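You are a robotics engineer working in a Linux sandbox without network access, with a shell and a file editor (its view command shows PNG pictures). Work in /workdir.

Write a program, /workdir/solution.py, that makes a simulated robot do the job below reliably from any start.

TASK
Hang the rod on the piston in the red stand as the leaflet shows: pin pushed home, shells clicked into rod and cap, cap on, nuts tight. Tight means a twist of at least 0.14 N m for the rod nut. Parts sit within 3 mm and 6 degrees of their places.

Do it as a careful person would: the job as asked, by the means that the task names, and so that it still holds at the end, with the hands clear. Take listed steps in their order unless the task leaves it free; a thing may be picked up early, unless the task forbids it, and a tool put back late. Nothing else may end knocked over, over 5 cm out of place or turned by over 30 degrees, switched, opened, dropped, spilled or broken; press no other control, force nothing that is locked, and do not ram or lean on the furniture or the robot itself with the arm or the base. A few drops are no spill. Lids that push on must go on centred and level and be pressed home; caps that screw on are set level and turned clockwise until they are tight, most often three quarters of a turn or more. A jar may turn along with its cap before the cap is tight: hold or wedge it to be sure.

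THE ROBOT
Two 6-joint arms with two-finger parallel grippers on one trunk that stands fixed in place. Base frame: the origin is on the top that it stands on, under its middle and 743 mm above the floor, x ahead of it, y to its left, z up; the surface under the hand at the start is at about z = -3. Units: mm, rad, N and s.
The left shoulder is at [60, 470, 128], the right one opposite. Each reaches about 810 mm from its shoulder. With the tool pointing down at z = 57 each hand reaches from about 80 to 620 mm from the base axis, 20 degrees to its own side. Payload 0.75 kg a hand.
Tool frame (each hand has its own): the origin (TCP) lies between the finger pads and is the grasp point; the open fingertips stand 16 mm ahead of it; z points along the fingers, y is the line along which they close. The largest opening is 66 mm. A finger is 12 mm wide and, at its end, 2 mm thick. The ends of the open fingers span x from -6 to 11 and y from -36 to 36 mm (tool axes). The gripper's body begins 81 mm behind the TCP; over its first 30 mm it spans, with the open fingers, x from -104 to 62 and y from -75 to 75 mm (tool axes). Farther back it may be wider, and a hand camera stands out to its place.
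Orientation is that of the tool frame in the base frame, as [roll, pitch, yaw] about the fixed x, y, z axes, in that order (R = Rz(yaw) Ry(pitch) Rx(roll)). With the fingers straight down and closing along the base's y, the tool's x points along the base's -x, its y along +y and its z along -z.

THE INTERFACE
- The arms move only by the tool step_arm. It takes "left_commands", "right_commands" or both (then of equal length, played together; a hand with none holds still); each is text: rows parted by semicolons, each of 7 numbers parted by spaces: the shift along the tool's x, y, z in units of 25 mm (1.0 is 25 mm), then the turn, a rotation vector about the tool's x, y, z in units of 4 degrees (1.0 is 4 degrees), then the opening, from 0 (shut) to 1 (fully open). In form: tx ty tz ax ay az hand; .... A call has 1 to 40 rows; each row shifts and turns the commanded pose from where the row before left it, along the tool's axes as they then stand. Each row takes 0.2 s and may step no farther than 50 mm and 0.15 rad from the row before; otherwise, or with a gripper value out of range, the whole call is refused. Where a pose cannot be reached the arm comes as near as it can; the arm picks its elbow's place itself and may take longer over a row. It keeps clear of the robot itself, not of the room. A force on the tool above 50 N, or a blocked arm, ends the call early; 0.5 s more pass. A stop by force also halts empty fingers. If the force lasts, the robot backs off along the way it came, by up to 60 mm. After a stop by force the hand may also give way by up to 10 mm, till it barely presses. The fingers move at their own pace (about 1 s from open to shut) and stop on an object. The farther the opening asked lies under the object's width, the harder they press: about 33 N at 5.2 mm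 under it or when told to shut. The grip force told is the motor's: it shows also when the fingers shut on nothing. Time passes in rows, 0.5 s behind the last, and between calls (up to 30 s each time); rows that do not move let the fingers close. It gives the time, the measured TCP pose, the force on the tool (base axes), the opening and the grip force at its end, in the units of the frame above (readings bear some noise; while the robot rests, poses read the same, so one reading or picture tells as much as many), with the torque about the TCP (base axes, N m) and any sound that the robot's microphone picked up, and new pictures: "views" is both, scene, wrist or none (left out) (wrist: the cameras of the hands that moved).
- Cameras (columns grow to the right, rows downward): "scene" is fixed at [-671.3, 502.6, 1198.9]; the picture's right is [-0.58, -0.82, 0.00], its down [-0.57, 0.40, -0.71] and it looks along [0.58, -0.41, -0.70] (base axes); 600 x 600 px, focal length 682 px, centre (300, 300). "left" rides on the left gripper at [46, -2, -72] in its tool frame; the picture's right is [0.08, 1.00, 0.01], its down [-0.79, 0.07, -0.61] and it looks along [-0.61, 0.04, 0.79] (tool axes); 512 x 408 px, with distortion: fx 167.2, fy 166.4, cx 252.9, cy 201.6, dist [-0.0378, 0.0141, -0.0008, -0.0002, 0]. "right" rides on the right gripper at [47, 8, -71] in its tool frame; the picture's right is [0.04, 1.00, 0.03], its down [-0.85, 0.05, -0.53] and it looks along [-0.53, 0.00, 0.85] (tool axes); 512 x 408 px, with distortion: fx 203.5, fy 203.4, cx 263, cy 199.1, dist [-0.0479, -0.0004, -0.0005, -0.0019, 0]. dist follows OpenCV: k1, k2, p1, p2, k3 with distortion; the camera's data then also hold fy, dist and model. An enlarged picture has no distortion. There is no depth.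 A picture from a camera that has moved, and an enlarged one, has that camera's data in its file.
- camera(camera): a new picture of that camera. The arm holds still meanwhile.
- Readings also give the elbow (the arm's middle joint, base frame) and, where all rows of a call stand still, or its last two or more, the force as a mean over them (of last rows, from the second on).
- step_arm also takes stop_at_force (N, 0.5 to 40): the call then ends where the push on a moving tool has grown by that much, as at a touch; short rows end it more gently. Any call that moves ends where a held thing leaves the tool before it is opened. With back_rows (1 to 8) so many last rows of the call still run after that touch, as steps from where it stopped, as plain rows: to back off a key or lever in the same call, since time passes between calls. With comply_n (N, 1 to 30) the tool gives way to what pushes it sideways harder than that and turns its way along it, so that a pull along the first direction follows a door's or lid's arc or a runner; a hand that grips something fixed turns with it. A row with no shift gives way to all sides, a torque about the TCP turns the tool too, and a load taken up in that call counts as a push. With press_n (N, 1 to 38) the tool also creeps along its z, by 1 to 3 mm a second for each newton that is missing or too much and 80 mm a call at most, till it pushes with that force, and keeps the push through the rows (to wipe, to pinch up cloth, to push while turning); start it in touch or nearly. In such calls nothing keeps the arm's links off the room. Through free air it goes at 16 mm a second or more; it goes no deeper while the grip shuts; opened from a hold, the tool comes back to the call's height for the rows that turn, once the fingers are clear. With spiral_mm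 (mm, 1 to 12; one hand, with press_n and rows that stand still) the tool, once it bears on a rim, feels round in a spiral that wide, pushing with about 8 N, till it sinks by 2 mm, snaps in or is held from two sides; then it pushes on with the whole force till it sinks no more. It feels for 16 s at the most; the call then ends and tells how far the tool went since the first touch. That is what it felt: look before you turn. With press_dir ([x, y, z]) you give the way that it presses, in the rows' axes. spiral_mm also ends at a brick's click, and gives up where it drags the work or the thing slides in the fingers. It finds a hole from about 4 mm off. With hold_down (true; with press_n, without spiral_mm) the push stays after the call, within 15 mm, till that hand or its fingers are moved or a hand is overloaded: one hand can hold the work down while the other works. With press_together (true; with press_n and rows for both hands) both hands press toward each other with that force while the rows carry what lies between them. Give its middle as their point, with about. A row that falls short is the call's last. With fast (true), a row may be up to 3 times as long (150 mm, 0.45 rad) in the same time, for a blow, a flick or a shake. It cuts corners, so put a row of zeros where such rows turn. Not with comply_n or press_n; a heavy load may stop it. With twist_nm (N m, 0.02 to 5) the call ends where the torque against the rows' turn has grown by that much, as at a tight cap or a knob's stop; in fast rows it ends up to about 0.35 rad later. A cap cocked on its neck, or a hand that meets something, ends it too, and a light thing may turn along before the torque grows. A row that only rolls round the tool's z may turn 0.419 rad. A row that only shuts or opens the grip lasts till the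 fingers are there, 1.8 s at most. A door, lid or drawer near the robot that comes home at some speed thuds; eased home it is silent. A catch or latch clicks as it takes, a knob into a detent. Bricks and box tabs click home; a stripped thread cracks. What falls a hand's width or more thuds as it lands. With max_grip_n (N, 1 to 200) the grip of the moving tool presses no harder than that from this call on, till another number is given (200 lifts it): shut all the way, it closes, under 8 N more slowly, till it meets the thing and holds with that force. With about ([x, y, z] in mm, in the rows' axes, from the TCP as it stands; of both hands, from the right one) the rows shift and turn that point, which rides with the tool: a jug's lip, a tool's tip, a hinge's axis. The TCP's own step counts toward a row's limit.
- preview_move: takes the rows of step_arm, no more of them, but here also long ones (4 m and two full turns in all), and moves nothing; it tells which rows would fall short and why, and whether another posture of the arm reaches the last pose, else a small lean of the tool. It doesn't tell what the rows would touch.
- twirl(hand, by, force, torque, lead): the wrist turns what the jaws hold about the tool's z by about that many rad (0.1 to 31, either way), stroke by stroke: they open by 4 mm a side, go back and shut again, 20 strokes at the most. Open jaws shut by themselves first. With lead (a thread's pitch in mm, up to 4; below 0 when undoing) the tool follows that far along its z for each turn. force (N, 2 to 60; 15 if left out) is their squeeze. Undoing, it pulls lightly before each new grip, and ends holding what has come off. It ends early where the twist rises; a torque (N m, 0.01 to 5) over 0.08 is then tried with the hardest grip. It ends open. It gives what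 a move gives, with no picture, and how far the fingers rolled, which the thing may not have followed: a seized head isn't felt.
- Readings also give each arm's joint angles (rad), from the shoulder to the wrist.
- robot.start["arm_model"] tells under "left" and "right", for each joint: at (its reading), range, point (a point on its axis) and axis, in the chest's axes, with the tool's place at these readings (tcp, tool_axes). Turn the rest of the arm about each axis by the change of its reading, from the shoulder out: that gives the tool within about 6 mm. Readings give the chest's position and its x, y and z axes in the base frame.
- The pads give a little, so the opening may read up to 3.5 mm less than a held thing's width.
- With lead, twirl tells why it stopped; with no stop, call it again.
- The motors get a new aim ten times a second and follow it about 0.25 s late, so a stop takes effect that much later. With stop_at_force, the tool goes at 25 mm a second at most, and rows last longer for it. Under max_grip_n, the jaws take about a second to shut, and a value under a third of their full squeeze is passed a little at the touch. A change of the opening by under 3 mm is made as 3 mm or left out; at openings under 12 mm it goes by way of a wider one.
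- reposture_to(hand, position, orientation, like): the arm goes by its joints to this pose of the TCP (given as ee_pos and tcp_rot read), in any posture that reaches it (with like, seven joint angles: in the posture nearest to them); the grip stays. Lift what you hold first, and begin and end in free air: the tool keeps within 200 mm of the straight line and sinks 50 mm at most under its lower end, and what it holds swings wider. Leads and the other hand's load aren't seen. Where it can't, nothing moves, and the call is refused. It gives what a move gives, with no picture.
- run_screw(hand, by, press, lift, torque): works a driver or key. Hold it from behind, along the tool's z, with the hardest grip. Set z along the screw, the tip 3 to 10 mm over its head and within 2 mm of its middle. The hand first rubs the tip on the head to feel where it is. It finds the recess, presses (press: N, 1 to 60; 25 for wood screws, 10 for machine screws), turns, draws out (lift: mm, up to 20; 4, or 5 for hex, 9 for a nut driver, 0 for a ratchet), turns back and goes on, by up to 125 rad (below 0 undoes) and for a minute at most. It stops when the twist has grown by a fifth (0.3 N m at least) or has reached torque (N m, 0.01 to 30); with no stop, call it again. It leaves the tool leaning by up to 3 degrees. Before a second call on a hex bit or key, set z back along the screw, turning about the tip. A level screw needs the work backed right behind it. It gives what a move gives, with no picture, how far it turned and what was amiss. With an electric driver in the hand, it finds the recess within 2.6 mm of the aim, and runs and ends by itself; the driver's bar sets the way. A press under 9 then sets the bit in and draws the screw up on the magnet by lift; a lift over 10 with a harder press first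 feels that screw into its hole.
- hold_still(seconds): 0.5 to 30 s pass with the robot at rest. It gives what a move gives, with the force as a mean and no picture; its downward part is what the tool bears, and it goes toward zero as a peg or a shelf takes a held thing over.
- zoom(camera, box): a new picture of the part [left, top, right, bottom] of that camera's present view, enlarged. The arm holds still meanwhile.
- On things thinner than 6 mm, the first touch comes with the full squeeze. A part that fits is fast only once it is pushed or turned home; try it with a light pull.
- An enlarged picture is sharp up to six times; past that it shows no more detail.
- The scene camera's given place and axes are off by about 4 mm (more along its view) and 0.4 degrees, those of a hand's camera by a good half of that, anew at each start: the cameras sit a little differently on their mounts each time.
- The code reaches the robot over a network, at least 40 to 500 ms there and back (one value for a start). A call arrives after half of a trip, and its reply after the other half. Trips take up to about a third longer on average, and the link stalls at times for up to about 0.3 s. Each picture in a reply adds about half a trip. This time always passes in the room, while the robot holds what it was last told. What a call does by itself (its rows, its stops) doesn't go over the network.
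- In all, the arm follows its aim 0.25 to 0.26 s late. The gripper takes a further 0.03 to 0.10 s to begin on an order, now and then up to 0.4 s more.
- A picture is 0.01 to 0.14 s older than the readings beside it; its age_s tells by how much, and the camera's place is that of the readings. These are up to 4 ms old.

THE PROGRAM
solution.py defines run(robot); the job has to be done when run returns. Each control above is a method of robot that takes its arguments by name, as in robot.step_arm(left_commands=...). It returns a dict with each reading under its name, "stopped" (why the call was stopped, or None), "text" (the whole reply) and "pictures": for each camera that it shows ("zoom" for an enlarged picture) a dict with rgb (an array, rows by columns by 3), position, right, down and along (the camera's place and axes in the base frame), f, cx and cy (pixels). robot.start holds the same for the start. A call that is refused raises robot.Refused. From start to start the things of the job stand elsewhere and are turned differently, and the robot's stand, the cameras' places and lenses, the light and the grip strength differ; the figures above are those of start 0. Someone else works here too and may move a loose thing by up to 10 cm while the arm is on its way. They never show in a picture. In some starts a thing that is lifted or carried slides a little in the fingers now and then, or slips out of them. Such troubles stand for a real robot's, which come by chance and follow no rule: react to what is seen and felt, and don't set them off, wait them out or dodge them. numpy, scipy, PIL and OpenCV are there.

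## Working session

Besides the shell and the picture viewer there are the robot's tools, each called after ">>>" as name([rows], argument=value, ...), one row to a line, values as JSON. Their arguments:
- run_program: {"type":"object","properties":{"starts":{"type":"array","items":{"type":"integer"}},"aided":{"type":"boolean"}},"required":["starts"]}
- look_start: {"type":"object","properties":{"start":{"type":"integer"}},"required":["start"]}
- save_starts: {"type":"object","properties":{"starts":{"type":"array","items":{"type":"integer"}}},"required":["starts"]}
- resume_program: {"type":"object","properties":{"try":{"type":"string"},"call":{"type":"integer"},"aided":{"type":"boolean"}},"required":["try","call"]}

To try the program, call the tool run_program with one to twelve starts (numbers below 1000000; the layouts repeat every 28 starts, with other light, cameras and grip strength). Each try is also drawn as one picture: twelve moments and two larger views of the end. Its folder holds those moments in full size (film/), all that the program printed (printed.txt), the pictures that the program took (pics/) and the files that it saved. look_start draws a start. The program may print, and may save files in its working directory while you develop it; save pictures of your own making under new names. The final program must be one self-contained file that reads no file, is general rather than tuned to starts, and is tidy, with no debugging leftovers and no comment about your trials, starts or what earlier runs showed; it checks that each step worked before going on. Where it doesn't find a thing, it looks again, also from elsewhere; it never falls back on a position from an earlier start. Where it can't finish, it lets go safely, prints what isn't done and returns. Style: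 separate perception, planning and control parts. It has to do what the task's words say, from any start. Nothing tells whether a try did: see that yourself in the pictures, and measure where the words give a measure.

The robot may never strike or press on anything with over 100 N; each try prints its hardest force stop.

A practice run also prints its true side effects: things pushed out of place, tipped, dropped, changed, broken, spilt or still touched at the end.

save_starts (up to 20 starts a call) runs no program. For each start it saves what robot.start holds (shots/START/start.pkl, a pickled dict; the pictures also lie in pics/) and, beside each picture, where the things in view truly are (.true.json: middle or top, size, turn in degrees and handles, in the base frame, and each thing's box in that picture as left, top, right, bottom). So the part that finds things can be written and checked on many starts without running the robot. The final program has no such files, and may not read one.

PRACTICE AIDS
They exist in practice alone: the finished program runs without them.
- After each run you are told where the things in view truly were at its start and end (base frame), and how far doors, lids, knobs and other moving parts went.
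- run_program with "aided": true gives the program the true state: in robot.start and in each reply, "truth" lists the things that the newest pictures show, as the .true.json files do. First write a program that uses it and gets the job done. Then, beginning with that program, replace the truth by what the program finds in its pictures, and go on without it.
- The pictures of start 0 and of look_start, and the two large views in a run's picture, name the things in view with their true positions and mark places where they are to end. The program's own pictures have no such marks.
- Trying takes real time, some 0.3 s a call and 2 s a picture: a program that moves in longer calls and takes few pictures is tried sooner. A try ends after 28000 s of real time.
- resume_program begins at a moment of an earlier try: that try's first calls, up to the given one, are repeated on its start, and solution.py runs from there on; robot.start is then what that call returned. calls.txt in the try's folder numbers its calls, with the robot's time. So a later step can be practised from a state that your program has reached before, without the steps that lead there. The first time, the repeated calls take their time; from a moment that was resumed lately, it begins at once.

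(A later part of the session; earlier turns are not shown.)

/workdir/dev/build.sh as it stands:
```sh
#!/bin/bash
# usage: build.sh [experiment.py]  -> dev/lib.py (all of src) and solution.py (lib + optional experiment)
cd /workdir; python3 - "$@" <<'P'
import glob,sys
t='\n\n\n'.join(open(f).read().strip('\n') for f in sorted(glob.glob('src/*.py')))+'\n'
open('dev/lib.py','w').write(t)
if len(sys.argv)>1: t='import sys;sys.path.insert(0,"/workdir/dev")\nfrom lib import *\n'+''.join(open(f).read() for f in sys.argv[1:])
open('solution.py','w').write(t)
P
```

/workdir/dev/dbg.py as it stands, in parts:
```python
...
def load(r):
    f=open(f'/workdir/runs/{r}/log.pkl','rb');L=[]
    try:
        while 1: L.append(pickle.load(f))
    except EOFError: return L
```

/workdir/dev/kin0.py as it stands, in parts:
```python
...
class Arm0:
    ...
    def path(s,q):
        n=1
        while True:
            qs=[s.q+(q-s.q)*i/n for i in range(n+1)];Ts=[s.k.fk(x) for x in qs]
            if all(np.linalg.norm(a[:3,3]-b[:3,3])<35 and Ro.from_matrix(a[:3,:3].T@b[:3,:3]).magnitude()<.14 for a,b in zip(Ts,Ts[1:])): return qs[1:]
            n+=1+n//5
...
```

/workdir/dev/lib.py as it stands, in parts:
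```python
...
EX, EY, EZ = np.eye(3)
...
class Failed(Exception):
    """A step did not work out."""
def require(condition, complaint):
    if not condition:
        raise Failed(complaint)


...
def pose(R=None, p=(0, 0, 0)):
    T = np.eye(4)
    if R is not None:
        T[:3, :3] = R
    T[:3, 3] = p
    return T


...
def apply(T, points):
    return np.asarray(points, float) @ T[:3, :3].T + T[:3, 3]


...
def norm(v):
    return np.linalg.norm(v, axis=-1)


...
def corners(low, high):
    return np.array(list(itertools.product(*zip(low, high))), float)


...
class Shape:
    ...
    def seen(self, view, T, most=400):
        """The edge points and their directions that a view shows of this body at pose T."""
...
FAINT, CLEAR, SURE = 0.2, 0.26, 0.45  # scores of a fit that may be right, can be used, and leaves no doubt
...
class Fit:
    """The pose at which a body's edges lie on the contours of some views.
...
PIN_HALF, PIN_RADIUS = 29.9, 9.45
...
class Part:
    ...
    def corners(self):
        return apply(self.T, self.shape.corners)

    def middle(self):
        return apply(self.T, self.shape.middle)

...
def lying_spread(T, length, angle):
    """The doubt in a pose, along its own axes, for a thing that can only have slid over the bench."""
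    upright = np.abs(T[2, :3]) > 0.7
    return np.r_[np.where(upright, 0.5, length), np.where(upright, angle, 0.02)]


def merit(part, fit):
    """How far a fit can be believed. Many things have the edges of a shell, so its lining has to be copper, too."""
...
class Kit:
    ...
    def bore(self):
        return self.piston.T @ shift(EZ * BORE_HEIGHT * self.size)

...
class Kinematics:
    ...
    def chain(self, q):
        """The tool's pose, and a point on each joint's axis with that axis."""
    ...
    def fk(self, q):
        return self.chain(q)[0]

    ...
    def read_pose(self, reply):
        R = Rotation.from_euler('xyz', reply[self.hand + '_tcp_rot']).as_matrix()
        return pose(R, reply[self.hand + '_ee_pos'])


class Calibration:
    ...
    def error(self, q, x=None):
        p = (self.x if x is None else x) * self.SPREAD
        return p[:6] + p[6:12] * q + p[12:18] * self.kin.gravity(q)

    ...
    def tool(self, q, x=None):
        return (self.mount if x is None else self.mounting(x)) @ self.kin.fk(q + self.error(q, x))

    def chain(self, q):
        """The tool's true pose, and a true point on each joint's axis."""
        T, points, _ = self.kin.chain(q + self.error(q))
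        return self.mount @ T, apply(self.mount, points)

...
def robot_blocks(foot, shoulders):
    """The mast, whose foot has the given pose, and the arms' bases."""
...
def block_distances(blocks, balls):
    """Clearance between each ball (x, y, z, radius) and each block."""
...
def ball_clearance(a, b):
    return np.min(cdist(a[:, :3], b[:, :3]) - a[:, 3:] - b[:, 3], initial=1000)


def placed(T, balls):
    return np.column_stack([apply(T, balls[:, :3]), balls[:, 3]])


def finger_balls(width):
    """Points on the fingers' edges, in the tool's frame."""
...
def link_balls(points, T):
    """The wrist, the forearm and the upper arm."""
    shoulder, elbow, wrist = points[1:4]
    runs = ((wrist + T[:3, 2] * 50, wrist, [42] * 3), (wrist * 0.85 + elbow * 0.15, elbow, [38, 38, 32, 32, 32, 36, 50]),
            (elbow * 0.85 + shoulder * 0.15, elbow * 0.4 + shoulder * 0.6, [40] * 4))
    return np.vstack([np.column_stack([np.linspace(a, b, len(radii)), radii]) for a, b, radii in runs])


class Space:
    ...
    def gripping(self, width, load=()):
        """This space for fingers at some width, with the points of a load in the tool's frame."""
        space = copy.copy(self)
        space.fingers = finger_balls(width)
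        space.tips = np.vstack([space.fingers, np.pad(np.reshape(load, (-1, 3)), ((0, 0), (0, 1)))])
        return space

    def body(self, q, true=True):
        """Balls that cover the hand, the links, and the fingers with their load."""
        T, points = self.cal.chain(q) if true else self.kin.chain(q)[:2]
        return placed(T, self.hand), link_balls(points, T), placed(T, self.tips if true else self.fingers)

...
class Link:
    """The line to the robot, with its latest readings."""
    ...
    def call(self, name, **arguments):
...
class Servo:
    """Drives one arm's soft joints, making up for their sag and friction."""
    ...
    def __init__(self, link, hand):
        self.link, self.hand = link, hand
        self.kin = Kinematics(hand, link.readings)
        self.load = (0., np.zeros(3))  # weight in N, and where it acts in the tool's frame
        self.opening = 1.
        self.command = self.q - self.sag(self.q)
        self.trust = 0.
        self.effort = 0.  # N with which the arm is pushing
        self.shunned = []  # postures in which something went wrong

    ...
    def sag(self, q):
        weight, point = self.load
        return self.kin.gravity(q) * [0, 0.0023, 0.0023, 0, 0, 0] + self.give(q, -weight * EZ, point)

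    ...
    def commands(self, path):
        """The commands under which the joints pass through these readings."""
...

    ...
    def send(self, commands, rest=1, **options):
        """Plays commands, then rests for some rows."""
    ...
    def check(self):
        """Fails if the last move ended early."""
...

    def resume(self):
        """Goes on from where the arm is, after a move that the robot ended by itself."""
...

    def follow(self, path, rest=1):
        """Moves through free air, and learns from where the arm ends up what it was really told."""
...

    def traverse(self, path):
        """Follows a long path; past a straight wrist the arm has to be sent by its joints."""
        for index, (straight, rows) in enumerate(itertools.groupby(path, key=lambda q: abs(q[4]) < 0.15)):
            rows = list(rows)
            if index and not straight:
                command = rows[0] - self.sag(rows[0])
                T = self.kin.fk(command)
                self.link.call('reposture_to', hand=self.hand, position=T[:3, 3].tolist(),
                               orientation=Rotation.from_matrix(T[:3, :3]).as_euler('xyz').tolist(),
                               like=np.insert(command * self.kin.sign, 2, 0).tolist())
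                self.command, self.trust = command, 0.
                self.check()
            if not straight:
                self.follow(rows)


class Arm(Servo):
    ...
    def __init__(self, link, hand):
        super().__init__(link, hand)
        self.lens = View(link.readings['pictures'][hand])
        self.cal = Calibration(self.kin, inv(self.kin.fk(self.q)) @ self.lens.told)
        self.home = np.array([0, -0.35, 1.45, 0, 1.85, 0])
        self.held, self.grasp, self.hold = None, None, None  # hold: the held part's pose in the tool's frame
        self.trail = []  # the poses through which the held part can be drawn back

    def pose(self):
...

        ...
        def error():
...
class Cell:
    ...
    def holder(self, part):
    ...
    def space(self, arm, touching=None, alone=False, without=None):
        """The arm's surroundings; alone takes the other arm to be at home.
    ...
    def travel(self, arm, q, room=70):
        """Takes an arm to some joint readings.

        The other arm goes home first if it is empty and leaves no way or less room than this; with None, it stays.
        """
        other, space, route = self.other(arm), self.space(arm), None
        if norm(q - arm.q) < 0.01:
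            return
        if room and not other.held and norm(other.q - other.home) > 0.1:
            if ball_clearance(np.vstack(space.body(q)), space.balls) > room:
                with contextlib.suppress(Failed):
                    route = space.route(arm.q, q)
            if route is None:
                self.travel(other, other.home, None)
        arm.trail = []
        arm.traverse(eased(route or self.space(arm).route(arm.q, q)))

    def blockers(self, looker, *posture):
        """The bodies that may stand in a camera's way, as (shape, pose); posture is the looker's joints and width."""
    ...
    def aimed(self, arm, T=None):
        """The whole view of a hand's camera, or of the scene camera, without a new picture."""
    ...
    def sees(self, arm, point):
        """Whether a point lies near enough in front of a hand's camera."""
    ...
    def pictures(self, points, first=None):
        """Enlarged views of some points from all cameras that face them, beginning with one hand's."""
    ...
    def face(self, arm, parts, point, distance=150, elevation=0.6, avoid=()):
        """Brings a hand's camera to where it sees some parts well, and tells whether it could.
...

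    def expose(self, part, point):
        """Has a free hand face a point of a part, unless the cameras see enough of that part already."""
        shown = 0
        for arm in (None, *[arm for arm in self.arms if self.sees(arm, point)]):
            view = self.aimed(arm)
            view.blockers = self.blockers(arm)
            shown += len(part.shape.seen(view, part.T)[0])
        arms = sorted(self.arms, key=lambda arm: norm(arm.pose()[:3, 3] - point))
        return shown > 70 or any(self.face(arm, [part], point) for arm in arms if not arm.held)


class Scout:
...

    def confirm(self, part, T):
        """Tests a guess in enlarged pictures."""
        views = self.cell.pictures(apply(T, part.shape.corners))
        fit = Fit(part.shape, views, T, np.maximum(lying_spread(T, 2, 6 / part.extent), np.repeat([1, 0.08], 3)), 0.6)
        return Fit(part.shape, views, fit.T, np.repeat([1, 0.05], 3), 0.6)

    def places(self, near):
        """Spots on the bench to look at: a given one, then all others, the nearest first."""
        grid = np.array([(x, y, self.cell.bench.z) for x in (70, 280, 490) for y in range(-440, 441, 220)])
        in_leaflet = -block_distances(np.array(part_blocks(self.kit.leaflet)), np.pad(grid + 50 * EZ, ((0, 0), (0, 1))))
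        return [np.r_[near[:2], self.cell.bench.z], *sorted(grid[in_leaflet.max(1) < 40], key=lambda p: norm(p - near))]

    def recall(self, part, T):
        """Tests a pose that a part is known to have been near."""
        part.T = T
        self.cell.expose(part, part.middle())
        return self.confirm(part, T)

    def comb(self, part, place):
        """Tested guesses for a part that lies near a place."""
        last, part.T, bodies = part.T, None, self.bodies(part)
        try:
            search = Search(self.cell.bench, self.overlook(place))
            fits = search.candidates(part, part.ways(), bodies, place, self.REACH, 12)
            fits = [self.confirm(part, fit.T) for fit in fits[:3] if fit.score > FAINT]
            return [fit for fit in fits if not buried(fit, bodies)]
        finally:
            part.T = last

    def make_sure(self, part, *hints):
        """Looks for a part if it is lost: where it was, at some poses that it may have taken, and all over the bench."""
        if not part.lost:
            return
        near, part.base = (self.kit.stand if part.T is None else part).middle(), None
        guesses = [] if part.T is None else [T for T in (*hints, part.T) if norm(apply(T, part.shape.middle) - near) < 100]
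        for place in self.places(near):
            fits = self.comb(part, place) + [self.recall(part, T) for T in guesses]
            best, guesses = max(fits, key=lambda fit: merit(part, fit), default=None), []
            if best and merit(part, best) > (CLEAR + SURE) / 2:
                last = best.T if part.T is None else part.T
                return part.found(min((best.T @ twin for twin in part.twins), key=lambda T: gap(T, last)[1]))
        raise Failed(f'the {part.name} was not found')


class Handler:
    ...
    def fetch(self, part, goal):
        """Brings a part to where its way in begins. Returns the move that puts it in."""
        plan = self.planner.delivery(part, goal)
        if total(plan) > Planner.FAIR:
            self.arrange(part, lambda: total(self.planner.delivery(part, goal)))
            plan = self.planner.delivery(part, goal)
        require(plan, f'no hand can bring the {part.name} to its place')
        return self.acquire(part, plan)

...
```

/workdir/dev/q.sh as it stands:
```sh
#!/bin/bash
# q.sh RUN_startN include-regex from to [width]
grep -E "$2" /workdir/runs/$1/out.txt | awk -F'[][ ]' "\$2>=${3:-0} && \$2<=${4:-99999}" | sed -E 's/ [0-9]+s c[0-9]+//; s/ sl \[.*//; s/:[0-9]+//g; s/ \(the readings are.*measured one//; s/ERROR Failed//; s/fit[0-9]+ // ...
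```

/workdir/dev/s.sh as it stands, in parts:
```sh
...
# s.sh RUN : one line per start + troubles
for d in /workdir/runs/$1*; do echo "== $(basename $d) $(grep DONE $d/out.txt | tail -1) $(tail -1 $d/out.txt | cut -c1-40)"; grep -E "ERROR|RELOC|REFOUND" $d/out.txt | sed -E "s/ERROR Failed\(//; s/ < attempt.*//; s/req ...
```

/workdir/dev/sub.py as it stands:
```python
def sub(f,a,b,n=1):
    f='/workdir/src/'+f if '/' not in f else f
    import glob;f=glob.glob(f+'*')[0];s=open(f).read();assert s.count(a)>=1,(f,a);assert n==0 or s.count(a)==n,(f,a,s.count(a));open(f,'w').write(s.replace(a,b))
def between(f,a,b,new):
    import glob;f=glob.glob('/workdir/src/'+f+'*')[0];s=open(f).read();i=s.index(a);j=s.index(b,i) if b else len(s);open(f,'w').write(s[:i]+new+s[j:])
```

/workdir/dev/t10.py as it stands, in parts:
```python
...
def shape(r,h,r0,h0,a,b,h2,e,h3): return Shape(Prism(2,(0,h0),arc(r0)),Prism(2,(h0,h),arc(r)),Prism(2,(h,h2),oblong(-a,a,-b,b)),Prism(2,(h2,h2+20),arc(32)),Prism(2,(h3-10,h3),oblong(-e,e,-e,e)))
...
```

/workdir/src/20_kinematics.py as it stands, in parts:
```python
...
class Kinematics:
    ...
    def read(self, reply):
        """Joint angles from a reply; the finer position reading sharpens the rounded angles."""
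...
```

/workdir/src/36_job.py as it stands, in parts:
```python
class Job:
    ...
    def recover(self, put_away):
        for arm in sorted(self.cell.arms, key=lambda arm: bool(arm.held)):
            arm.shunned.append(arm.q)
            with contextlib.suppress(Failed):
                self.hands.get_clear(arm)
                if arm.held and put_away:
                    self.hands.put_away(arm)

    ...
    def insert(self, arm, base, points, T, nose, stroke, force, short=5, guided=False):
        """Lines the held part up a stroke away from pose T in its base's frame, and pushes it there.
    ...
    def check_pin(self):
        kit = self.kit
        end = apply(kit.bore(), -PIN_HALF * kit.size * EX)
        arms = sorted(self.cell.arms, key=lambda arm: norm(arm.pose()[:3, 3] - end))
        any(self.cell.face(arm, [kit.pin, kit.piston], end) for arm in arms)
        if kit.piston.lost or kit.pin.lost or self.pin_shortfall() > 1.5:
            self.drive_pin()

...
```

View /workdir/runs/042_start104/fit370.jpg

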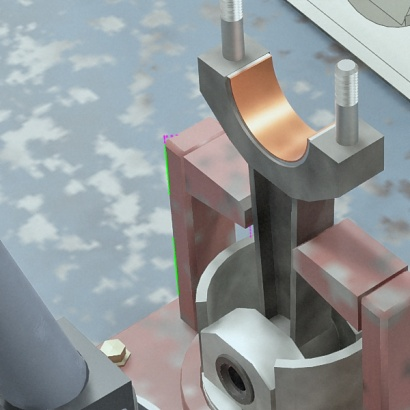

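```bash
cd /workdir; sed -n '/^class Shape/,$p' src/11_shapes.py; cat runs/03[4-9]*/out.txt runs/042*/out.txt | grep -B9 REFOUND | grep -E "confirm|REFOUND" | sed -E 's/^\[[^]]*\] (fit[0-9]+ confirm )?//; s/\] \[.*/]/' | awk '/REFOUND/{print best; best="";m=0;next} {if($3>m){m=$3;best=$0}}' | sort | paste -sd' ' | cut -c1-2200
```

```text
class Shape:
    """Solids that make up one body."""

    def __init__(self, *solids, size=1.):
        self.solids, self.size = solids, size
        self.edges = np.concatenate([s.edges for s in solids])
        self.edges[:, 0] *= size
        self.crease = np.sum(self.edges[:, 2] * self.edges[:, 3], axis=1) < 0.8
        self.boxes = size * np.array([[s.edges[:, 0].min(0), s.edges[:, 0].max(0)] for s in solids])
        self.low, self.high = self.boxes[:, 0].min(0), self.boxes[:, 1].max(0)
        self.corners = corners(self.low, self.high)
        self.middle = (self.low + self.high) / 2

    def blocks(self, points, eye):
        return np.any([s.blocks(points / self.size, eye / self.size) for s in self.solids], axis=0)

    def holds(self, points):
        """Which points lie inside."""
        return np.all([self.blocks(points, 1000 * side * axis) for side in (1, -1) for axis in np.eye(3)], axis=0)

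    def facing(self, eye):
        """The creases that are turned toward the eye, and the outline that it sees."""
        facing = np.einsum('nij,nj->ni', self.edges[:, 2:], eye - self.edges[:, 0]) > 0
        return self.edges[np.where(self.crease, facing.any(1), facing[:, 0] != facing[:, 1])]

    def seen(self, view, T, most=400):
        """The edge points and their directions that a view shows of this body at pose T."""
        eye = apply(inv(T), view.T[:3, 3])
        edges = self.facing(eye)
        edges = edges[view.holds(view.project(apply(T, edges[:, 0])), 3)]
        edges = edges[::len(edges) // (2 * most) + 1]
        edges = edges[~self.blocks(edges[:, 0], eye)]
        edges = edges[~view.hidden(apply(T, edges[:, 0]), self)]
        return edges[:, 0], edges[:, 1]
cap sc 0.36 [46, 337] cap sc 0.37 [326] cap sc 0.40 [415, 140] cap sc 0.44 [378] cap sc 0.55 [433, 396] cap sc 0.56 [381, 389] cap sc 0.82 [151] nut sc 0.54 [142, 116, 130] nut sc 0.59 [117] pin sc 0.40 [127, 104] pin sc 0.41 [37] pin sc 0.43 [101, 98] pin sc 0.43 [130, 75] pin sc 0.50 [88, 91] pin sc 0.51 [212] pin sc 0.51 [72, 110] pin sc 0.52 [70, 147] pin sc 0.59 [102] pin sc 0.61 [56] pin sc 0.66 [86, 103] pin sc 0.67 [214] pin sc 0.76 [61, 87] piston sc 0.51 [212, 99, 155] piston sc 0.55 [180, 278] piston sc 0.56 [281, 240] piston sc 0.57 [100, 181, 162] piston sc 0.58 [491, 117] piston sc 0.60 [128, 171] rod sc 0.58 [395, 393] rod sc 0.61 [403, 314] shell sc 0.43 [212, 193] shell sc 0.44 [198, 172] shell sc 0.59 [169] shell sc 0.60 [133] shell sc 0.60 [173, 33] shell sc 0.61 [115, 38] shell sc 0.62 [192, 195] shell sc 0.63 [179, 159] shell sc 0.63 [192, 192] shell sc 0.67 [212, 193] shell sc 0.72 [212] shell sc 0.73 [169, 163]
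```

```bash
cd /workdir/dev; cat > /tmp/p.py <<'E'
from sub import *
between('33',"    def confirm(self","    def places",'''    def confirm(self, part, T):
        """Tests a guess in enlarged pictures. One clear view can refute it, but it takes two to bear it out."""
        def test():
            views = self.cell.pictures(part.corners())
            fit = Fit(part.shape, views, T, np.maximum(lying_spread(T, 2, 6 / part.extent), np.repeat([1, 0.08], 3)), 0.6)
            return Fit(part.shape, views, fit.T, np.repeat([1, 0.05], 3), 0.6)

        part.T = T
        fit = test()
        needed = 2 if merit(part, fit) > CLEAR else 1
        if sum(search.count > 60 for search in fit.searches) < needed and self.cell.look_at([part], part.middle()):
            return test()
        return fit

''')
between('33',"    def recall(self","    def comb","")
sub('33',"self.recall(","self.confirm(")
between('32',"    def expose(self",None,'''    def look_at(self, parts, point):
        """Has the nearer free hand face a point of some parts, and tells whether one could."""
        arms = sorted(self.arms, key=lambda arm: norm(arm.pose()[:3, 3] - point))
        return any(self.face(arm, parts, point) for arm in arms if not arm.held)

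    def expose(self, part, point):
        """Has a hand face a point of a part, unless the cameras see enough of that part already."""
        shown = 0
        for arm in (None, *[arm for arm in self.arms if self.sees(arm, point)]):
            view = self.aimed(arm)
            view.blockers = self.blockers(arm)
            shown += len(part.shape.seen(view, part.T)[0])
        if shown <= 70:
            self.look_at([part], point)
''')
sub('36','''        end = apply(kit.bore(), -PIN_HALF * kit.size * EX)
        arms = sorted(self.cell.arms, key=lambda arm: norm(arm.pose()[:3, 3] - end))
        any(self.cell.face(arm, [kit.pin, kit.piston], end) for arm in arms)
''','''        self.cell.look_at([kit.pin, kit.piston], apply(kit.bore(), -PIN_HALF * kit.size * EX))
''')
sub('34',"        require(plan, f'no hand can bring the","        part.lost = not plan and not self.cell.holder(part)\n        require(plan, f'no hand can bring the")
E
PYTHONPATH=.:$PYTHONPATH python3 /tmp/p.py; ./build.sh dev/e11.py; cat > t28.py <<'E'
"""reposture hops: accepted and refused"""
from dbg import *
import re
for d in sorted(glob.glob('/workdir/runs/'+sys.argv[1]+'*/')):
    r=d.split('/')[-2];txt=open(d+'out.txt').read();bad=[int(m) for m in re.findall(r'\[(\d+) [^\]]*\] ERROR[^\n]*refused reposture',txt)]
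    L=load(r);ok=sum(n=='reposture_to' for n,*_ in L);print(r,'ok',ok,'refused',len(bad))
    c=pickle.load(open(d+'ck_1.pkl','rb'))[0].cell;D={i:(n,k,x) for n,i,k,x in L}
    for i in bad[:3]:
        n,k,x=D[i-1]
        if n=='step_arm': a=c.arms['right_commands' in k];q=a.kin.read(x);print('   ',i,a.hand,q,x[a.hand+'_ee_pos'],x[a.hand+'_width'])
E
PYTHONPATH=.:$PYTHONPATH python3 t28.py 042; cat ../src/20_kinematics.py | sed -n 1,83p
```

```text
042_start104 ok 30 refused 0
042_start84 ok 6 refused 3
    217 left [-1.62 -0.4   2.45  0.92 -0.2   0.32] [8.4, 84.0, 217.9] 17.1
    223 left [-1.63 -0.36  2.44  0.96 -0.16  0.29] [12.4, 79.2, 202.5] 17.1
    262 left [-1.59  0.01  2.14  1.41  0.15  0.12] [78.5, -7.7, 154.4] 17.4
042_start85 ok 6 refused 4
    229 right [ 0.76  0.84  0.9  -1.19 -0.17 -0.93] [587.2, 71.0, 213.1] 18.6
    233 right [ 0.79  0.82  0.9  -1.22 -0.16 -0.89] [569.6, 84.9, 226.0] 18.6
    281 right [ 0.77  0.72  0.96 -0.42  0.2   1.53] [597.7, 26.6, 226.7] 18.8
042_start86 ok 6 refused 3
    189 left [-1.23 -0.4   2.43 -0.23  0.2   0.48] [174.4, 122.8, 172.2] 16.3
    193 left [-1.23 -0.39  2.43 -0.31  0.17  0.44] [173.7, 118.3, 176.4] 16.3
    197 left [-1.23 -0.39  2.43 -0.34  0.17  0.43] [172.3, 117.9, 176.5] 16.3
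042_start87 ok 24 refused 0
042_start88 ok 2 refused 0
042_start89 ok 6 refused 0
042_start91 ok 4 refused 0
042_start92 ok 4 refused 0
042_start93 ok 30 refused 0
042_start94 ok 4 refused 0
042_start95 ok 2 refused 0
# ======================================================================================
# PLANNING
# ======================================================================================

class Kinematics:
    """One arm as its motors know it. The left arm's angles are mirrored to match the right's."""

    FLANGE = np.array([[0, 0, 1], [0, 1, 0], [-1, 0, 0.]])

    def __init__(self, hand, start):
        model = start['arm_model'][hand]
        points = np.array(model['point'])
        self.hand = hand
        self.sign = np.array([-1, 1, 1, -1, 1, -1.]) if hand == 'left' else np.ones(6)
        self.shoulder = points[1] + start['chest position']
        upper = points[3] - points[1]
        self.upper = norm(upper)
        self.fore = norm(points[5] - points[3])
        self.reach = norm(model['tcp'] - points[5])
        heading = rot(2, model['at'][0] * self.sign[0])[:, 0]
        self.crank = np.arctan2(upper @ heading, upper[2]) - model['at'][1]
        self.low, self.high = np.delete(model['range'], 2, axis=0).T

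    def chain(self, q):
        """The tool's pose, and a point on each joint's axis with that axis."""
        R1 = rot(2, q[0])
        elbow = self.shoulder + R1 @ rot(1, q[1] + self.crank)[:, 2] * self.upper
        R3 = R1 @ rot(1, q[1] + q[2] - np.pi / 2)
        wrist = elbow + R3[:, 0] * self.fore
        R4 = R3 @ rot(0, q[3])
        R5 = R4 @ rot(1, q[4])
        T = pose(R5 @ rot(0, q[5]) @ self.FLANGE, wrist + R5[:, 0] * self.reach)
        points = np.array([self.shoulder, self.shoulder, elbow, wrist, wrist, wrist])
        return T, points, np.array([EZ, R1[:, 1], R1[:, 1], R3[:, 0], R4[:, 1], R5[:, 0]])

    def fk(self, q):
        return self.chain(q)[0]

    def jacobian(self, q, point=(0, 0, 0)):
        T, points, axes = self.chain(q)
        return np.vstack([np.cross(axes, apply(T, point) - points).T, axes.T])

    def gravity(self, q):
        """Rough torques (N m) of the arm's own weight."""
        T, points, axes = self.chain(q)
        links = ((0.79, points[1] + (points[2] - points[1]) * 0.87, 2),
                 (0.73, points[2] + (points[3] - points[2]) * 0.62, 3),
                 (0.95, points[3] + T[:3, 2] * 85 - T[:3, 0] * 8, 6))
        torque = np.zeros(6)
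        for mass, centre, n in links:
            lever = (centre - points[:n]) * mass * 9.81e-3
            torque[:n] += lever[:, 0] * axes[:n, 1] - lever[:, 1] * axes[:n, 0]
        return torque

    def ik(self, T, bend=1):
        """Joint angles for a tool pose, with the wrist bent down (1) or up (-1); None when too far."""
        w = T[:3, 3] - self.reach * T[:3, 2] - self.shoulder
        a, b, d = self.upper, self.fore, norm(w)
        if not 60 < d < a + b - 0.5:
            return None
        q1 = np.arctan2(w[1], w[0])
        q2 = (np.arctan2(np.hypot(w[0], w[1]), w[2]) - self.crank
              - np.arccos((a * a + d * d - b * b) / (2 * a * d)))
        q3 = np.arccos((d * d - a * a - b * b) / (2 * a * b)) + self.crank
        M = bend * (rot(2, q1) @ rot(1, q2 + q3 - np.pi / 2)).T @ T[:3, :3] @ self.FLANGE.T
        return np.array([q1, q2, q3, np.arctan2(M[1, 0], -M[2, 0]),
                         bend * np.arccos(np.clip(bend * M[0, 0], -1, 1)), np.arctan2(M[0, 1], M[0, 2])])

    def within_limits(self, q, margin=0.05):
        return q is not None and bool(np.all((q > self.low + margin) & (q < self.high - margin)))

    def read(self, reply):
        """Joint angles from a reply; the finer position reading sharpens the rounded angles."""
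        q = np.delete(reply[self.hand + '_joint angles'], 2) * self.sign
        T, F = self.read_pose(reply), self.fk(q)
        error = np.r_[T[:3, 3] - F[:3, 3], untwist(pose(T[:3, :3] @ F[:3, :3].T))[3:]]
        weight = np.repeat([0.012, 1], 3)
        A = np.vstack([self.jacobian(q) * weight[:, None], np.eye(6)])
        return q + np.linalg.lstsq(A, np.r_[error * weight, np.zeros(6)], rcond=None)[0]

    def read_pose(self, reply):
        R = Rotation.from_euler('xyz', reply[self.hand + '_tcp_rot']).as_matrix()
        return pose(R, reply[self.hand + '_ee_pos'])
```

```bash
cd /workdir; grep -H "refused reposture" runs/03*/out.txt runs/04*/out.txt | sed -E 's|runs/||; s|/out.txt:\[([0-9]+) [^]]*\].*moved.\) call:[0-9]+ < traverse:[0-9]+ < | \1 |; s/:[0-9]+//g; s/ < attempt.*//; s/ < /</g' | cut -c1-110; cd dev; cat > t28.py <<'E'
from dbg import *
import collections
C=collections.Counter()
for d in sorted(glob.glob('/workdir/runs/03[3-9]*/')+glob.glob('/workdir/runs/042*/')):
    for n,i,k,x in load(d.split('/')[-2]):
        if n=='reposture_to': h=k['hand'];C[(x[h+'_finger_force']>5 and round(x[h+'_width']))]+=1
print(C)
E
PYTHONPATH=.:$PYTHONPATH python3 t28.py
```

```text
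030_start10 185 travel<acquire<fetch<present<start_pin
030_start28 624 travel<face<present<fit_shell<<lambda>
033_start37 306 travel<acquire<fetch<present<start_pin
034_start68 680 travel<acquire<fetch<present<lay_shell<fit_shell<<lambda>
034_start68 684 travel<acquire<fetch<present<lay_shell<fit_shell<<lambda>
034_start68 688 travel<acquire<fetch<present<lay_shell<fit_shell<<lambda>
034_start71 224 travel<acquire<fetch<present<start_pin
037_start79 213 travel<acquire<fetch<present<start_pin
042_start84 217 travel<acquire<fetch<present<start_pin
042_start84 223 travel<acquire<fetch<present<start_pin
042_start84 262 travel<acquire<fetch<present<start_pin
042_start85 229 travel<acquire<fetch<present<start_pin
042_start85 233 travel<acquire<fetch<present<start_pin
042_start85 281 travel<acquire<fetch<present<start_pin
042_start85 369 travel<acquire<fetch<present<start_pin
042_start86 189 travel<acquire<fetch<present<start_pin
042_start86 193 travel<acquire<fetch<present<start_pin
042_start86 197 travel<acquire<fetch<present<start_pin
Counter({False: 272, 19: 20, 17: 16, 18: 16, 20: 11, 21: 9, 22: 7, 25: 3, 27: 3, 16: 2, 26: 1, 47: 1})
```

```bash
cd /workdir/dev; cat > e14.py <<'E'
def run(robot):
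    np.set_printoptions(precision=2,suppress=True)
    a=Servo(Link(robot),'left') if 'arm_model' in robot.start else None
    if a is None:
        import pickle;c=pickle.load(open('/workdir/runs/042_start86/ck_3.pkl','rb'))[0].cell;a=c.arms[0];c.link.robot=robot;c.link.readings={**c.link.readings,**robot.start};a.resume()
    a.opening=0.
    def hop(d,like=True):
        q=a.q+d;command=q-a.sag(q);T=a.kin.fk(command)
        try:
            a.link.call('reposture_to',hand='left',position=T[:3,3].tolist(),orientation=Rotation.from_matrix(T[:3,:3]).as_euler('xyz').tolist(),**(dict(like=np.insert(command*a.kin.sign,2,0).tolist()) if like else {}))
            a.command=command;print(d,'ok',a.q)
        except Failed as e: print(d,'no',str(e)[-50:])
    print(a.q)
    hop([0,0,0,0,-.37,0]);hop([0,0,0,0,-.37,0],False);hop([0,0,0,0,.05,0]);hop([0,-.05,0,0,0,0]);hop([0,0,0,0,-.6,0])
    for i in range(8):
        q=a.q.copy();s=np.sign(q[4]);path=[np.r_[q[:4],s*v,q[5]] for v in (.16,.04,-.095,-.2)]
        try: a.send(a.commands(path));print('rows',a.q-path[-1])
        except Failed as e: print(e)
E
./build.sh dev/e14.py
```

```text
(no output)
```

>>> resume_program(try="042_start86", call=188)

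```text
start 86: the program ran to its end; ended at 416 s after 13 calls; force stops 0; side effects: wj pin is still touched; picture: runs/043_start86/film.png
truly, at the start (base frame, mm): studded rod middle [232.0, 227.0, 9.0], turned 171.0 degrees; wrist pin middle [160.0, 341.0, 20.0], turned -89.0 degrees; rod cap middle [13.0, -347.0, 14.0], turned -55.0 degrees; bearing shell middle [341.0, -205.0, 10.0], turned -123.0 degrees; bearing shell middle [275.0, -347.0, 10.0], turned -71.0 degrees; rod nut middle [284.0, -129.0, 5.0], turned -60.0 degrees; rod nut middle [183.0, -190.0, 5.0], turned -60.0 degrees; leaflet middle [460.0, 301.0, 124.0], turned -81.0 degrees
truly, at the end (base frame, mm): studded rod middle [175.0, 22.0, 105.0], turned 1.0 degrees; wrist pin middle [207.0, 88.0, 261.0], turned 20.0 degrees; rod cap middle [13.0, -347.0, 14.0], turned -55.0 degrees; bearing shell middle [341.0, -205.0, 10.0], turned -123.0 degrees; bearing shell middle [275.0, -347.0, 10.0], turned -71.0 degrees; bare piston middle [175.0, 22.0, 35.0], turned -179.0 degrees; leaflet middle [460.0, 301.0, 124.0], turned -81.0 degrees
[-1.23 -0.4   2.43 -0.23  0.2   0.48]
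[0, 0, 0, 0, -0.37, 0] ok [-1.23 -0.4   2.43 -0.24 -0.17  0.48]
[0, 0, 0, 0, -0.37, 0] ok [-1.23 -0.4   2.43 -0.24 -0.52  0.48]
[0, 0, 0, 0, 0.05, 0] ok [-1.23 -0.4   2.43 -0.24 -0.48  0.48]
[0, -0.05, 0, 0, 0, 0] ok [-1.23 -0.44  2.43 -0.24 -0.46  0.48]
[0, 0, 0, 0, -0.6, 0] ok [-1.22 -0.44  2.43 -0.24 -1.05  0.48]
rows [ 0.    0.    0.   -0.    0.01  0.  ]
rows [ 0.   -0.   -0.   -0.02  0.01  0.02]
rows [-0. -0.  0. -0.  0.  0.]
rows [ 0.    0.    0.   -0.01  0.02  0.01]
rows [ 0.    0.   -0.    0.    0.01 -0.  ]
rows [ 0.   -0.    0.    0.01  0.02 -0.01]
rows [ 0.01  0.   -0.   -0.01  0.01  0.02]
rows [ 0.01  0.   -0.    0.05  0.01 -0.05]
```

```bash
cd /workdir/dev; cat > /tmp/p.py <<'E'
from sub import *
between('30',"    def traverse(self",None,'''    def hop(self, q):
        """Passes a straight wrist, where the tool's pose leaves the joints in doubt: by the joints, or else in one row."""
        command = q - self.sag(q)
        T = self.kin.fk(command)
        try:
            self.link.call('reposture_to', hand=self.hand, position=T[:3, 3].tolist(),
                           orientation=Rotation.from_matrix(T[:3, :3]).as_euler('xyz').tolist(),
                           like=np.insert(command * self.kin.sign, 2, 0).tolist())
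        except Failed:
            *others, _, roll = (self.command + command) / 2
            self.send([*(np.r_[others, np.sign(q[4]) * bend, roll] for bend in (-0.04, 0.095)), command])
        self.command, self.trust = command, 0.
        self.check()
        if norm(self.q - q) > 0.5:
            self.resume()
            raise Failed(f'the {self.hand} wrist has turned over')

    def traverse(self, path):
        """Follows a long path through free air."""
        for index, (straight, rows) in enumerate(itertools.groupby(path, key=lambda q: abs(q[4]) < 0.15)):
            rows = list(rows)
            if not straight:
                if index:
                    self.hop(rows[0])
                self.follow(rows)
''')
sub('32',"        arm.trail = []\n","        arm.trail, arm.goal = [], q\n")
sub('31',"        self.held, self.grasp, self.hold = None","        self.goal = self.home  # where it was last sent\n        self.held, self.grasp, self.hold = None")
sub('36',"arm.shunned.append(arm.q)","arm.shunned.append(arm.goal)")
sub('30',"  # postures in which something went wrong","  # postures in which, or on the way to which, something went wrong")
E
PYTHONPATH=.:$PYTHONPATH python3 /tmp/p.py; ./build.sh dev/e11.py; cd ..; dev/q.sh 042_start95 'ERROR|travel|align pin in|push' 185 330 150 | head -24; for s in 86 88 89 91 93; do echo == $s; dev/q.sh 042_start$s 'ERROR|REF|RELOC' 0 5000 175 | grep -v -E 'start_pin|does not turn'| head -9; done
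```

```text
[186] travel left [-0.78 0.16 2.01 -0.32 1.41 -0.5 ] [211. 233. 73.]
[196] push left 2 missing 0.08 e 0.00 err [-0.17 -0.44 0.17] deg 0.22 F [4.4, -3.5, -2.3]
[199] travel left [-0.86 0.14 2.37 -1.99 0.99 0.52] [207. 70. 127.]
[201] travel right [1.2 0.08 1.77 0.4 0.68 0.79] [192. 4. 188.]
[213] push right 2 missing 0.05 e 0.00 err [-0.03 0.42 0.43] deg 0.17 F [-3.1, -7.3, -0.3]
[220] travel right [ 1.94 0.23 2.29 1.66 -0.8 0.32] [ 66. -81. 38.]
[222] travel left [-1.01 0.29 1.97 -1.34 0.92 1.36] [164. 10. 104.]
[227] align pin in piston [-62.93 -0.12 38.83 0.4 89.44 156.12] w 17.20
[235] align pin in piston [-36.22 -0.42 40.22 -1.21 90.09 155.8 ] w 17.20
[244] push right 7 missing 18.13 e 14.00 err [18.03 -1.96 -0.14] deg 0.56 F [7.1, -4.9, 0.9]
[251] align pin in piston [ -31.66 0.11 40.65 -0.03 -89.93 -155.81] w 17.20
[269] push right 8 missing 16.61 e 14.00 err [16.49 -2.11 -0.08] deg 0.58 F [12.3, -3.8, 1.3]
[283] align pin in piston [ -31.81 0.22 40.82 -0.71 -89.57 -156.06] w 17.20
[303] ('the right arm stopped: out of reach') check < send < push < feed < insert < start_pin < attempt
[308] ('the right arm stopped: out of reach') check < send < follow < traverse < travel < acquire < fetch < present < start_pin < attempt
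[311] ('the right arm stopped: out of reach') check < send < follow < traverse < travel < acquire < fetch < present < start_pin < attempt
[314] travel left [ 0.01 -0.35 1.45 -0.01 1.86 0.01] [316. 471. 369.]
[316] ('the right arm stopped: out of reach') check < send < follow < traverse < travel < acquire < fetch < present < start_pin < attempt
[321] ('the right arm stopped: out of reach') check < send < follow < traverse < travel < acquire < fetch < present < start_pin < attempt
[326] ('the right arm stopped: out of reach') check < send < follow < traverse < travel < acquire < fetch < present < start_pin < attempt
== 86
[217] RELOCATED pin [370.41 -27.18 9.29]
[438] RELOCATED cap [360.65 13.18 14.23]
[682] ('the nut does not go onto its stud') require < start_nut < <lambda> < attempt
[709] RELOCATED nut [307.85 35.24 5.66]
== 88
[225] REFOUND piston [191.51 -9.76 47.64] [-0. -0. 1.]
[399] ('the shell is not where it should be') measure < sight < approach < pick < acquire < fetch < present < lay_shell < fit_shell < <lambda> < attempt
[421] REFOUND shell [ 222.8 -381.9 12.3] [ 0. -0. 1.]
== 89
[281] ('the left arm stopped: stopped in row 6 (left hand): the force on the tool passed its limit at 53 N') check < send < follow < traverse < travel < acquire < fetch < pres
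[311] REFOUND pin [123.8 -7.38 39.68] [-0.03 0.83 0.55]
== 91
[319] RELOCATED shell [ 298.93 -193.41 -0.99]
[350] RELOCATED shell [390.7 20. 2.35]
[362] ('the shell is not where it should be') measure < sight < approach < pick < acquire < fetch < present < lay_shell < fit_shell < <lambda> < attempt
[388] REFOUND shell [468.56 47.9 0.16] [ 0. -0.06 1. ]
[417] RELOCATED shell [475.12 -52.12 1.15]
[497] REFOUND shell [198.36 77.5 12.97] [ 0.01 -0.01 1. ]
[530] RELOCATED shell [389.41 -91.54 0.87]
[730] ('the right arm cannot move straight there') line < slide < let_go < stroke < start_nut < <lambda> < attempt
== 93
[1782] RELOCATED shell [296.8 -77.45 6.67]
[1813] RELOCATED shell [277.83 -26.79 9.62]
[1880] ('the shell is not where it should be') measure < sight < approach < pick < acquire < relocate < arrange < fetch < present < lay_shell < fit_shell < <lambda> < attempt
[1955] REFOUND shell [108.88 90.04 8.53] [0. 0.06 1. ]
```

```bash
cd /workdir; grep -E '>>' runs/042_start95/out.txt | head -4 | cut -c1-330; grep -E '>>' runs/042_start104/out.txt | grep -i reach | head -2 | cut -c1-330; cd dev; cat > t29.py <<'E'
"""t29 RUN l|r from to: joints and clearance"""
from dbg import *
r,h,a,b=sys.argv[1:5];c=pickle.load(open(f'/workdir/runs/{r}/ck_1.pkl','rb'))[0].cell;arm=c.arms[h=='r']
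for n,i,k,x in load(r):
    if int(a)<=i<=int(b) and (arm.hand+'_commands' in k or k.get('hand')==arm.hand):
        q=arm.kin.read(x);s=c.space(arm).gripping(x[arm.hand+'_width']);hand,links,tips=s.body(q,False)
        print(i,k.get(arm.hand+'_commands','').count(';')+1,q,np.round(x[arm.hand+'_ee_pos']),'g %.0f %.0f %.0f own %.0f'%(*[block_distances(s.guarded,b_).min() for b_ in (hand,links[:-2],tips)],ball_clearance(np.vstack([hand,tips]),links[3:])),'OOR'*('out of reach' in x['text']))
E
PYTHONPATH=.:$PYTHONPATH python3 t29.py 042_start95 r 301 316;  PYTHONPATH=.:$PYTHONPATH python3 t29.py 042_start104 r 1860 1880
```

```text
[303 450s c164]   >> step_arm right hand out of reach, approached as far as the arm can: row 1 (row 1: the arm would meet the robot's body; short by 3.0 mm and 0.0 rad)
[307 456s c164]   >> step_arm right hand out of reach, approached as far as the arm can: row 3 (row 3: the arm would meet the robot's body; short by 5.0 mm and 0.0 rad)
[308 458s c166]   >> step_arm right hand out of reach, approached as far as the arm can: row 1 (row 1: the arm would meet the robot's body; short by 7.0 mm and 0.052 rad)
[311 464s c169]   >> step_arm right hand out of reach, approached as far as the arm can: row 1 (row 1: the arm would meet the robot's body; short by 12.0 mm and 0.07 rad)
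[1875 3491s c600]   >> step_arm right hand out of reach, approached as far as the arm can: row 30 (row 30: the arm can't take that pose from this posture; short by 15.0 mm and 0.052 rad)
301 2 [ 1.86  0.21  2.33  1.61 -0.75  0.32] [ 83. -75.  40.] g 33 91 36 own 49 
302 2 [ 1.88  0.21  2.32  1.62 -0.75  0.31] [ 79. -74.  40.] g 33 91 34 own 49 
303 2 [ 1.88  0.21  2.32  1.62 -0.75  0.31] [ 79. -74.  40.] g 33 91 34 own 49 OOR
305 4 [ 1.88  0.21  2.32  1.62 -0.75  0.31] [ 78. -74.  40.] g 33 91 34 own 49 
306 4 [ 1.87  0.21  2.32  1.6  -0.75  0.32] [ 78. -74.  40.] g 34 91 34 own 49 
307 5 [ 1.88  0.22  2.31  1.62 -0.77  0.32] [ 78. -74.  40.] g 31 89 32 own 49 OOR
308 30 [ 1.88  0.22  2.31  1.63 -0.77  0.31] [ 78. -74.  40.] g 31 89 32 own 49 OOR
310 4 [ 1.88  0.22  2.31  1.63 -0.77  0.31] [ 78. -73.  40.] g 31 89 32 own 49 
311 30 [ 1.88  0.22  2.31  1.63 -0.77  0.31] [ 77. -73.  40.] g 31 88 31 own 49 OOR
313 4 [ 1.88  0.22  2.31  1.63 -0.77  0.31] [ 77. -73.  40.] g 31 88 31 own 49 
315 18 [ 1.89  0.22  2.31  1.63 -0.77  0.31] [ 76. -73.  39.] g 31 88 31 own 49 OOR
316 32 [ 1.89  0.22  2.31  1.63 -0.77  0.31] [ 76. -73.  39.] g 31 89 31 own 49 OOR
1860 1 [ 1.43  0.31  1.24  0.06  1.55 -0.16] [111. -14. 201.] g 72 123 98 own 26 
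1861 2 [ 1.43  0.31  1.24  0.06  1.54 -0.16] [111. -14. 200.] g 72 123 97 own 26 
1862 3 [ 1.43  0.31  1.25  0.06  1.54 -0.16] [111. -15. 198.] g 71 123 97 own 27 
1863 3 [ 1.43  0.31  1.26  0.06  1.53 -0.16] [111. -15. 196.] g 70 123 96 own 27 
1864 3 [ 1.43  0.31  1.26  0.06  1.52 -0.16] [111. -16. 195.] g 70 123 96 own 27 
1865 3 [ 1.43  0.32  1.27  0.05  1.52 -0.16] [112. -15. 191.] g 69 122 95 own 27 
1866 2 [ 1.44  0.32  1.27  0.06  1.52 -0.16] [111. -15. 191.] g 69 123 95 own 27 
1867 2 [ 1.43  0.31  1.27  0.06  1.51 -0.16] [111. -15. 191.] g 69 123 94 own 28 
1868 4 [ 1.43  0.31  1.27  0.06  1.51 -0.16] [111. -15. 191.] g 69 123 94 own 28 
1869 3 [ 1.44  0.31  1.27  0.06  1.51 -0.16] [110. -15. 191.] g 69 123 89 own 28 
1870 12 [ 1.44  0.34  1.03  0.06  1.73 -0.16] [111. -16. 251.] g 88 122 108 own 19 
1875 38 [-0.29 -0.74  1.31  0.27  1.7  -0.35] [ 219. -463.  517.] g 351 121 356 own 20 OOR
1877 4 [-0.31 -0.74  1.31  0.29  1.71 -0.36] [ 219. -463.  517.] g 351 121 356 own 20 
```

```bash
cd /workdir/dev; cat > t30.py <<'E'
from dbg import *
r='042_start95';c=pickle.load(open(f'/workdir/runs/{r}/ck_1.pkl','rb'))[0].cell;arm=c.arms[1];print(c.foot[:3,3],c.bench.z)
for n,i,k,x in load(r):
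    if i in (220,229,245,271,272,273,307,308,321,326,331,336,341,346) and 'right_commands' in k:
        q=arm.kin.read(x);s=c.space(arm).gripping(x['right_width']);hand,links,tips=s.body(q,False);d=block_distances(s.guarded,hand);j=np.unravel_index(d.argmin(),d.shape)
        print(i,q,'minz',(hand[:,2]-hand[:,3]).min().round(),'near',d.min().round(),s.hand[j[0]],hand[j[0],:3].round(),j[1],'OOR'*('out of reach' in x['text']))
print(arm.kin.fk(q),arm.cal.error(q),arm.cal.tool(q)[:3,3])
E
PYTHONPATH=.:$PYTHONPATH python3 t30.py; cd ..; grep -h "meet the robot" runs/03*/out.txt runs/042*/out.txt | wc -l;  grep -c "meet the robot" runs/03*/out.txt runs/042*/out.txt | grep -v ':0'; ls runs/042_start95/pics | awk -F_ '$1>=275 && $1<=292' | grep png
```

```text
[-1.46  0.21 -0.38] -9.36090906424117
220 [ 1.94  0.23  2.29  1.66 -0.8   0.32] minz 24.0 near 35.0 [ 57.92   0.4  -74.89  16.  ] [-30. -92.  65.] 0 
229 [ 1.87  0.2   2.34  1.59 -0.74  0.32] minz 26.0 near 36.0 [ 57.92   0.4  -74.89  16.  ] [ -9. -97.  67.] 0 
245 [ 1.84  0.2   2.33  1.59 -0.73  0.31] minz 27.0 near 34.0 [ 57.92   0.4  -74.89  16.  ] [  2. -94.  68.] 0 
271 [ 1.84  0.2   2.34  1.58 -0.74  0.32] minz 26.0 near 34.0 [ 57.92   0.4  -74.89  16.  ] [  1. -95.  66.] 0 
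272 [ 1.84  0.2   2.33  1.6  -0.74  0.31] minz 26.0 near 33.0 [ 57.92   0.4  -74.89  16.  ] [  1. -94.  67.] 0 
273 [ 1.84  0.2   2.33  1.6  -0.74  0.31] minz 27.0 near 33.0 [ 57.92   0.4  -74.89  16.  ] [  1. -94.  67.] 0 
307 [ 1.88  0.22  2.31  1.62 -0.77  0.32] minz 25.0 near 31.0 [ 57.92   0.4  -74.89  16.  ] [-11. -92.  66.] 0 OOR
308 [ 1.88  0.22  2.31  1.63 -0.77  0.31] minz 25.0 near 31.0 [ 57.92   0.4  -74.89  16.  ] [-11. -91.  66.] 0 OOR
321 [ 1.89  0.22  2.31  1.63 -0.77  0.3 ] minz 25.0 near 31.0 [ 57.92   0.4  -74.89  16.  ] [-13. -92.  66.] 0 OOR
326 [ 1.89  0.22  2.31  1.63 -0.76  0.3 ] minz 25.0 near 32.0 [ 57.92   0.4  -74.89  16.  ] [-15. -92.  66.] 0 OOR
331 [ 1.84 -0.3   2.5  -0.02 -0.17 -0.83] minz 137.0 near 109.0 [ -8. -64. -88.  20.] [   7. -137.  253.] 3 
336 [ 1.84 -0.3   2.5   0.03 -0.18 -0.86] minz 138.0 near 110.0 [ -8. -64. -88.  20.] [   8. -137.  253.] 3 
[[  0.79  -0.56  -0.23 -41.69]
 [ -0.09  -0.49   0.87 -92.44]
 [ -0.6   -0.67  -0.44 167.09]
 [  0.     0.     0.     1.  ]] [-0.01 -0.    0.01  0.03 -0.01 -0.02] [-37.75 -93.96 167.02]
19
runs/033_start37/out.txt:5
runs/034_start73/out.txt:4
runs/042_start87/out.txt:1
runs/042_start95/out.txt:9
280_zoom.png
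281_zoom.png
282_zoom.png
```

```bash
cd /workdir/dev; cat > t30.py <<'E'
from dbg import *
c=pickle.load(open(f'/workdir/runs/042_start95/ck_1.pkl','rb'))[0].cell
G=np.array(robot_blocks(np.eye(4),[]))
def hullpts(P):
    H=ConvexHull(P);w=np.random.default_rng(0).dirichlet([.5]*3,40);return np.pad(np.vstack([w@P[s] for s in H.simplices]),((0,0),(0,1)))
def box(a,b): return corners(a,b)
rail=box((-19,-76,-101),(19,76,-74));cam=box((41,-20,-94),(63,20,-72));d405=box((-115,-22,-139),(-62,22,-95))
M=dict(box=hullpts(box((-104,-75,-111),(62,75,-81))),hull=hullpts(np.vstack([rail,cam,d405])),cam=hullpts(cam),d405=hullpts(d405),rail=hullpts(rail))
ok=[]
for d in sorted(glob.glob('/workdir/runs/03[3-7]*/')+glob.glob('/workdir/runs/042*/')):
    r=d.split('/')[-2];seen=0
    for n,i,k,x in load(r):
        if n!='step_arm': continue
        a=c.arms['right_commands' in k];T=a.kin.read_pose(x);bad='meet the robot' in x['text']
        if norm(T[:2,3])>170 and not bad: continue
        q=a.kin.read(x);lk=link_balls(a.kin.chain(q)[1],T)
        v=[block_distances(G,placed(T,m)).min() for m in M.values()]+[block_distances(G,lk).min(),block_distances(G,placed(T,finger_balls(x[a.hand+'_width']))).min()]
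        if bad:
            seen+=1
            if seen<3:print(r,i,a.hand,np.round(v),q,T[:3,3].round())
        else: ok.append(v)
print(list(M),np.min(ok,0),np.percentile(ok,1,axis=0))
E
PYTHONPATH=.:$PYTHONPATH python3 t30.py
```

```text
033_start37 255 right [ 15.  25.  27. 117.  43.  77.   2.] [ 1.6   0.15  2.22  1.45 -0.06  0.3 ] [ 61. -16.  59.]
033_start37 267 right [ 18.  26.  28. 118.  44.  79.   2.] [ 1.59  0.15  2.22  1.35 -0.05  0.41] [ 60. -17.  59.]
034_start73 422 left [  1.  -1.  -1. 121.  38.  15.  28.] [-1.65  0.77  1.04  0.48  1.6  -1.66] [114. -32.  63.]
034_start73 426 left [  0.  -1.  -1. 121.  38.  15.  27.] [-1.65  0.77  1.03  0.48  1.61 -1.66] [113. -31.  63.]
042_start87 362 right [ 45.  53.  53. 158.  64. 112.  49.] [1.74 0.17 0.7  0.36 0.65 1.29] [-72.  47. 624.]
042_start95 303 right [ 24.  34.  42. 135.  44.  91.  34.] [ 1.88  0.21  2.32  1.62 -0.75  0.31] [ 79. -74.  40.]
042_start95 307 right [ 22.  33.  40. 134.  42.  89.  32.] [ 1.88  0.22  2.31  1.62 -0.77  0.32] [ 78. -74.  40.]
['box', 'hull', 'cam', 'd405', 'rail'] [-18.4   -9.7   -4.14   3.19   5.99  15.14   1.72] [-13.26  -0.23   5.46  11.75  16.33  52.58   7.47]
```

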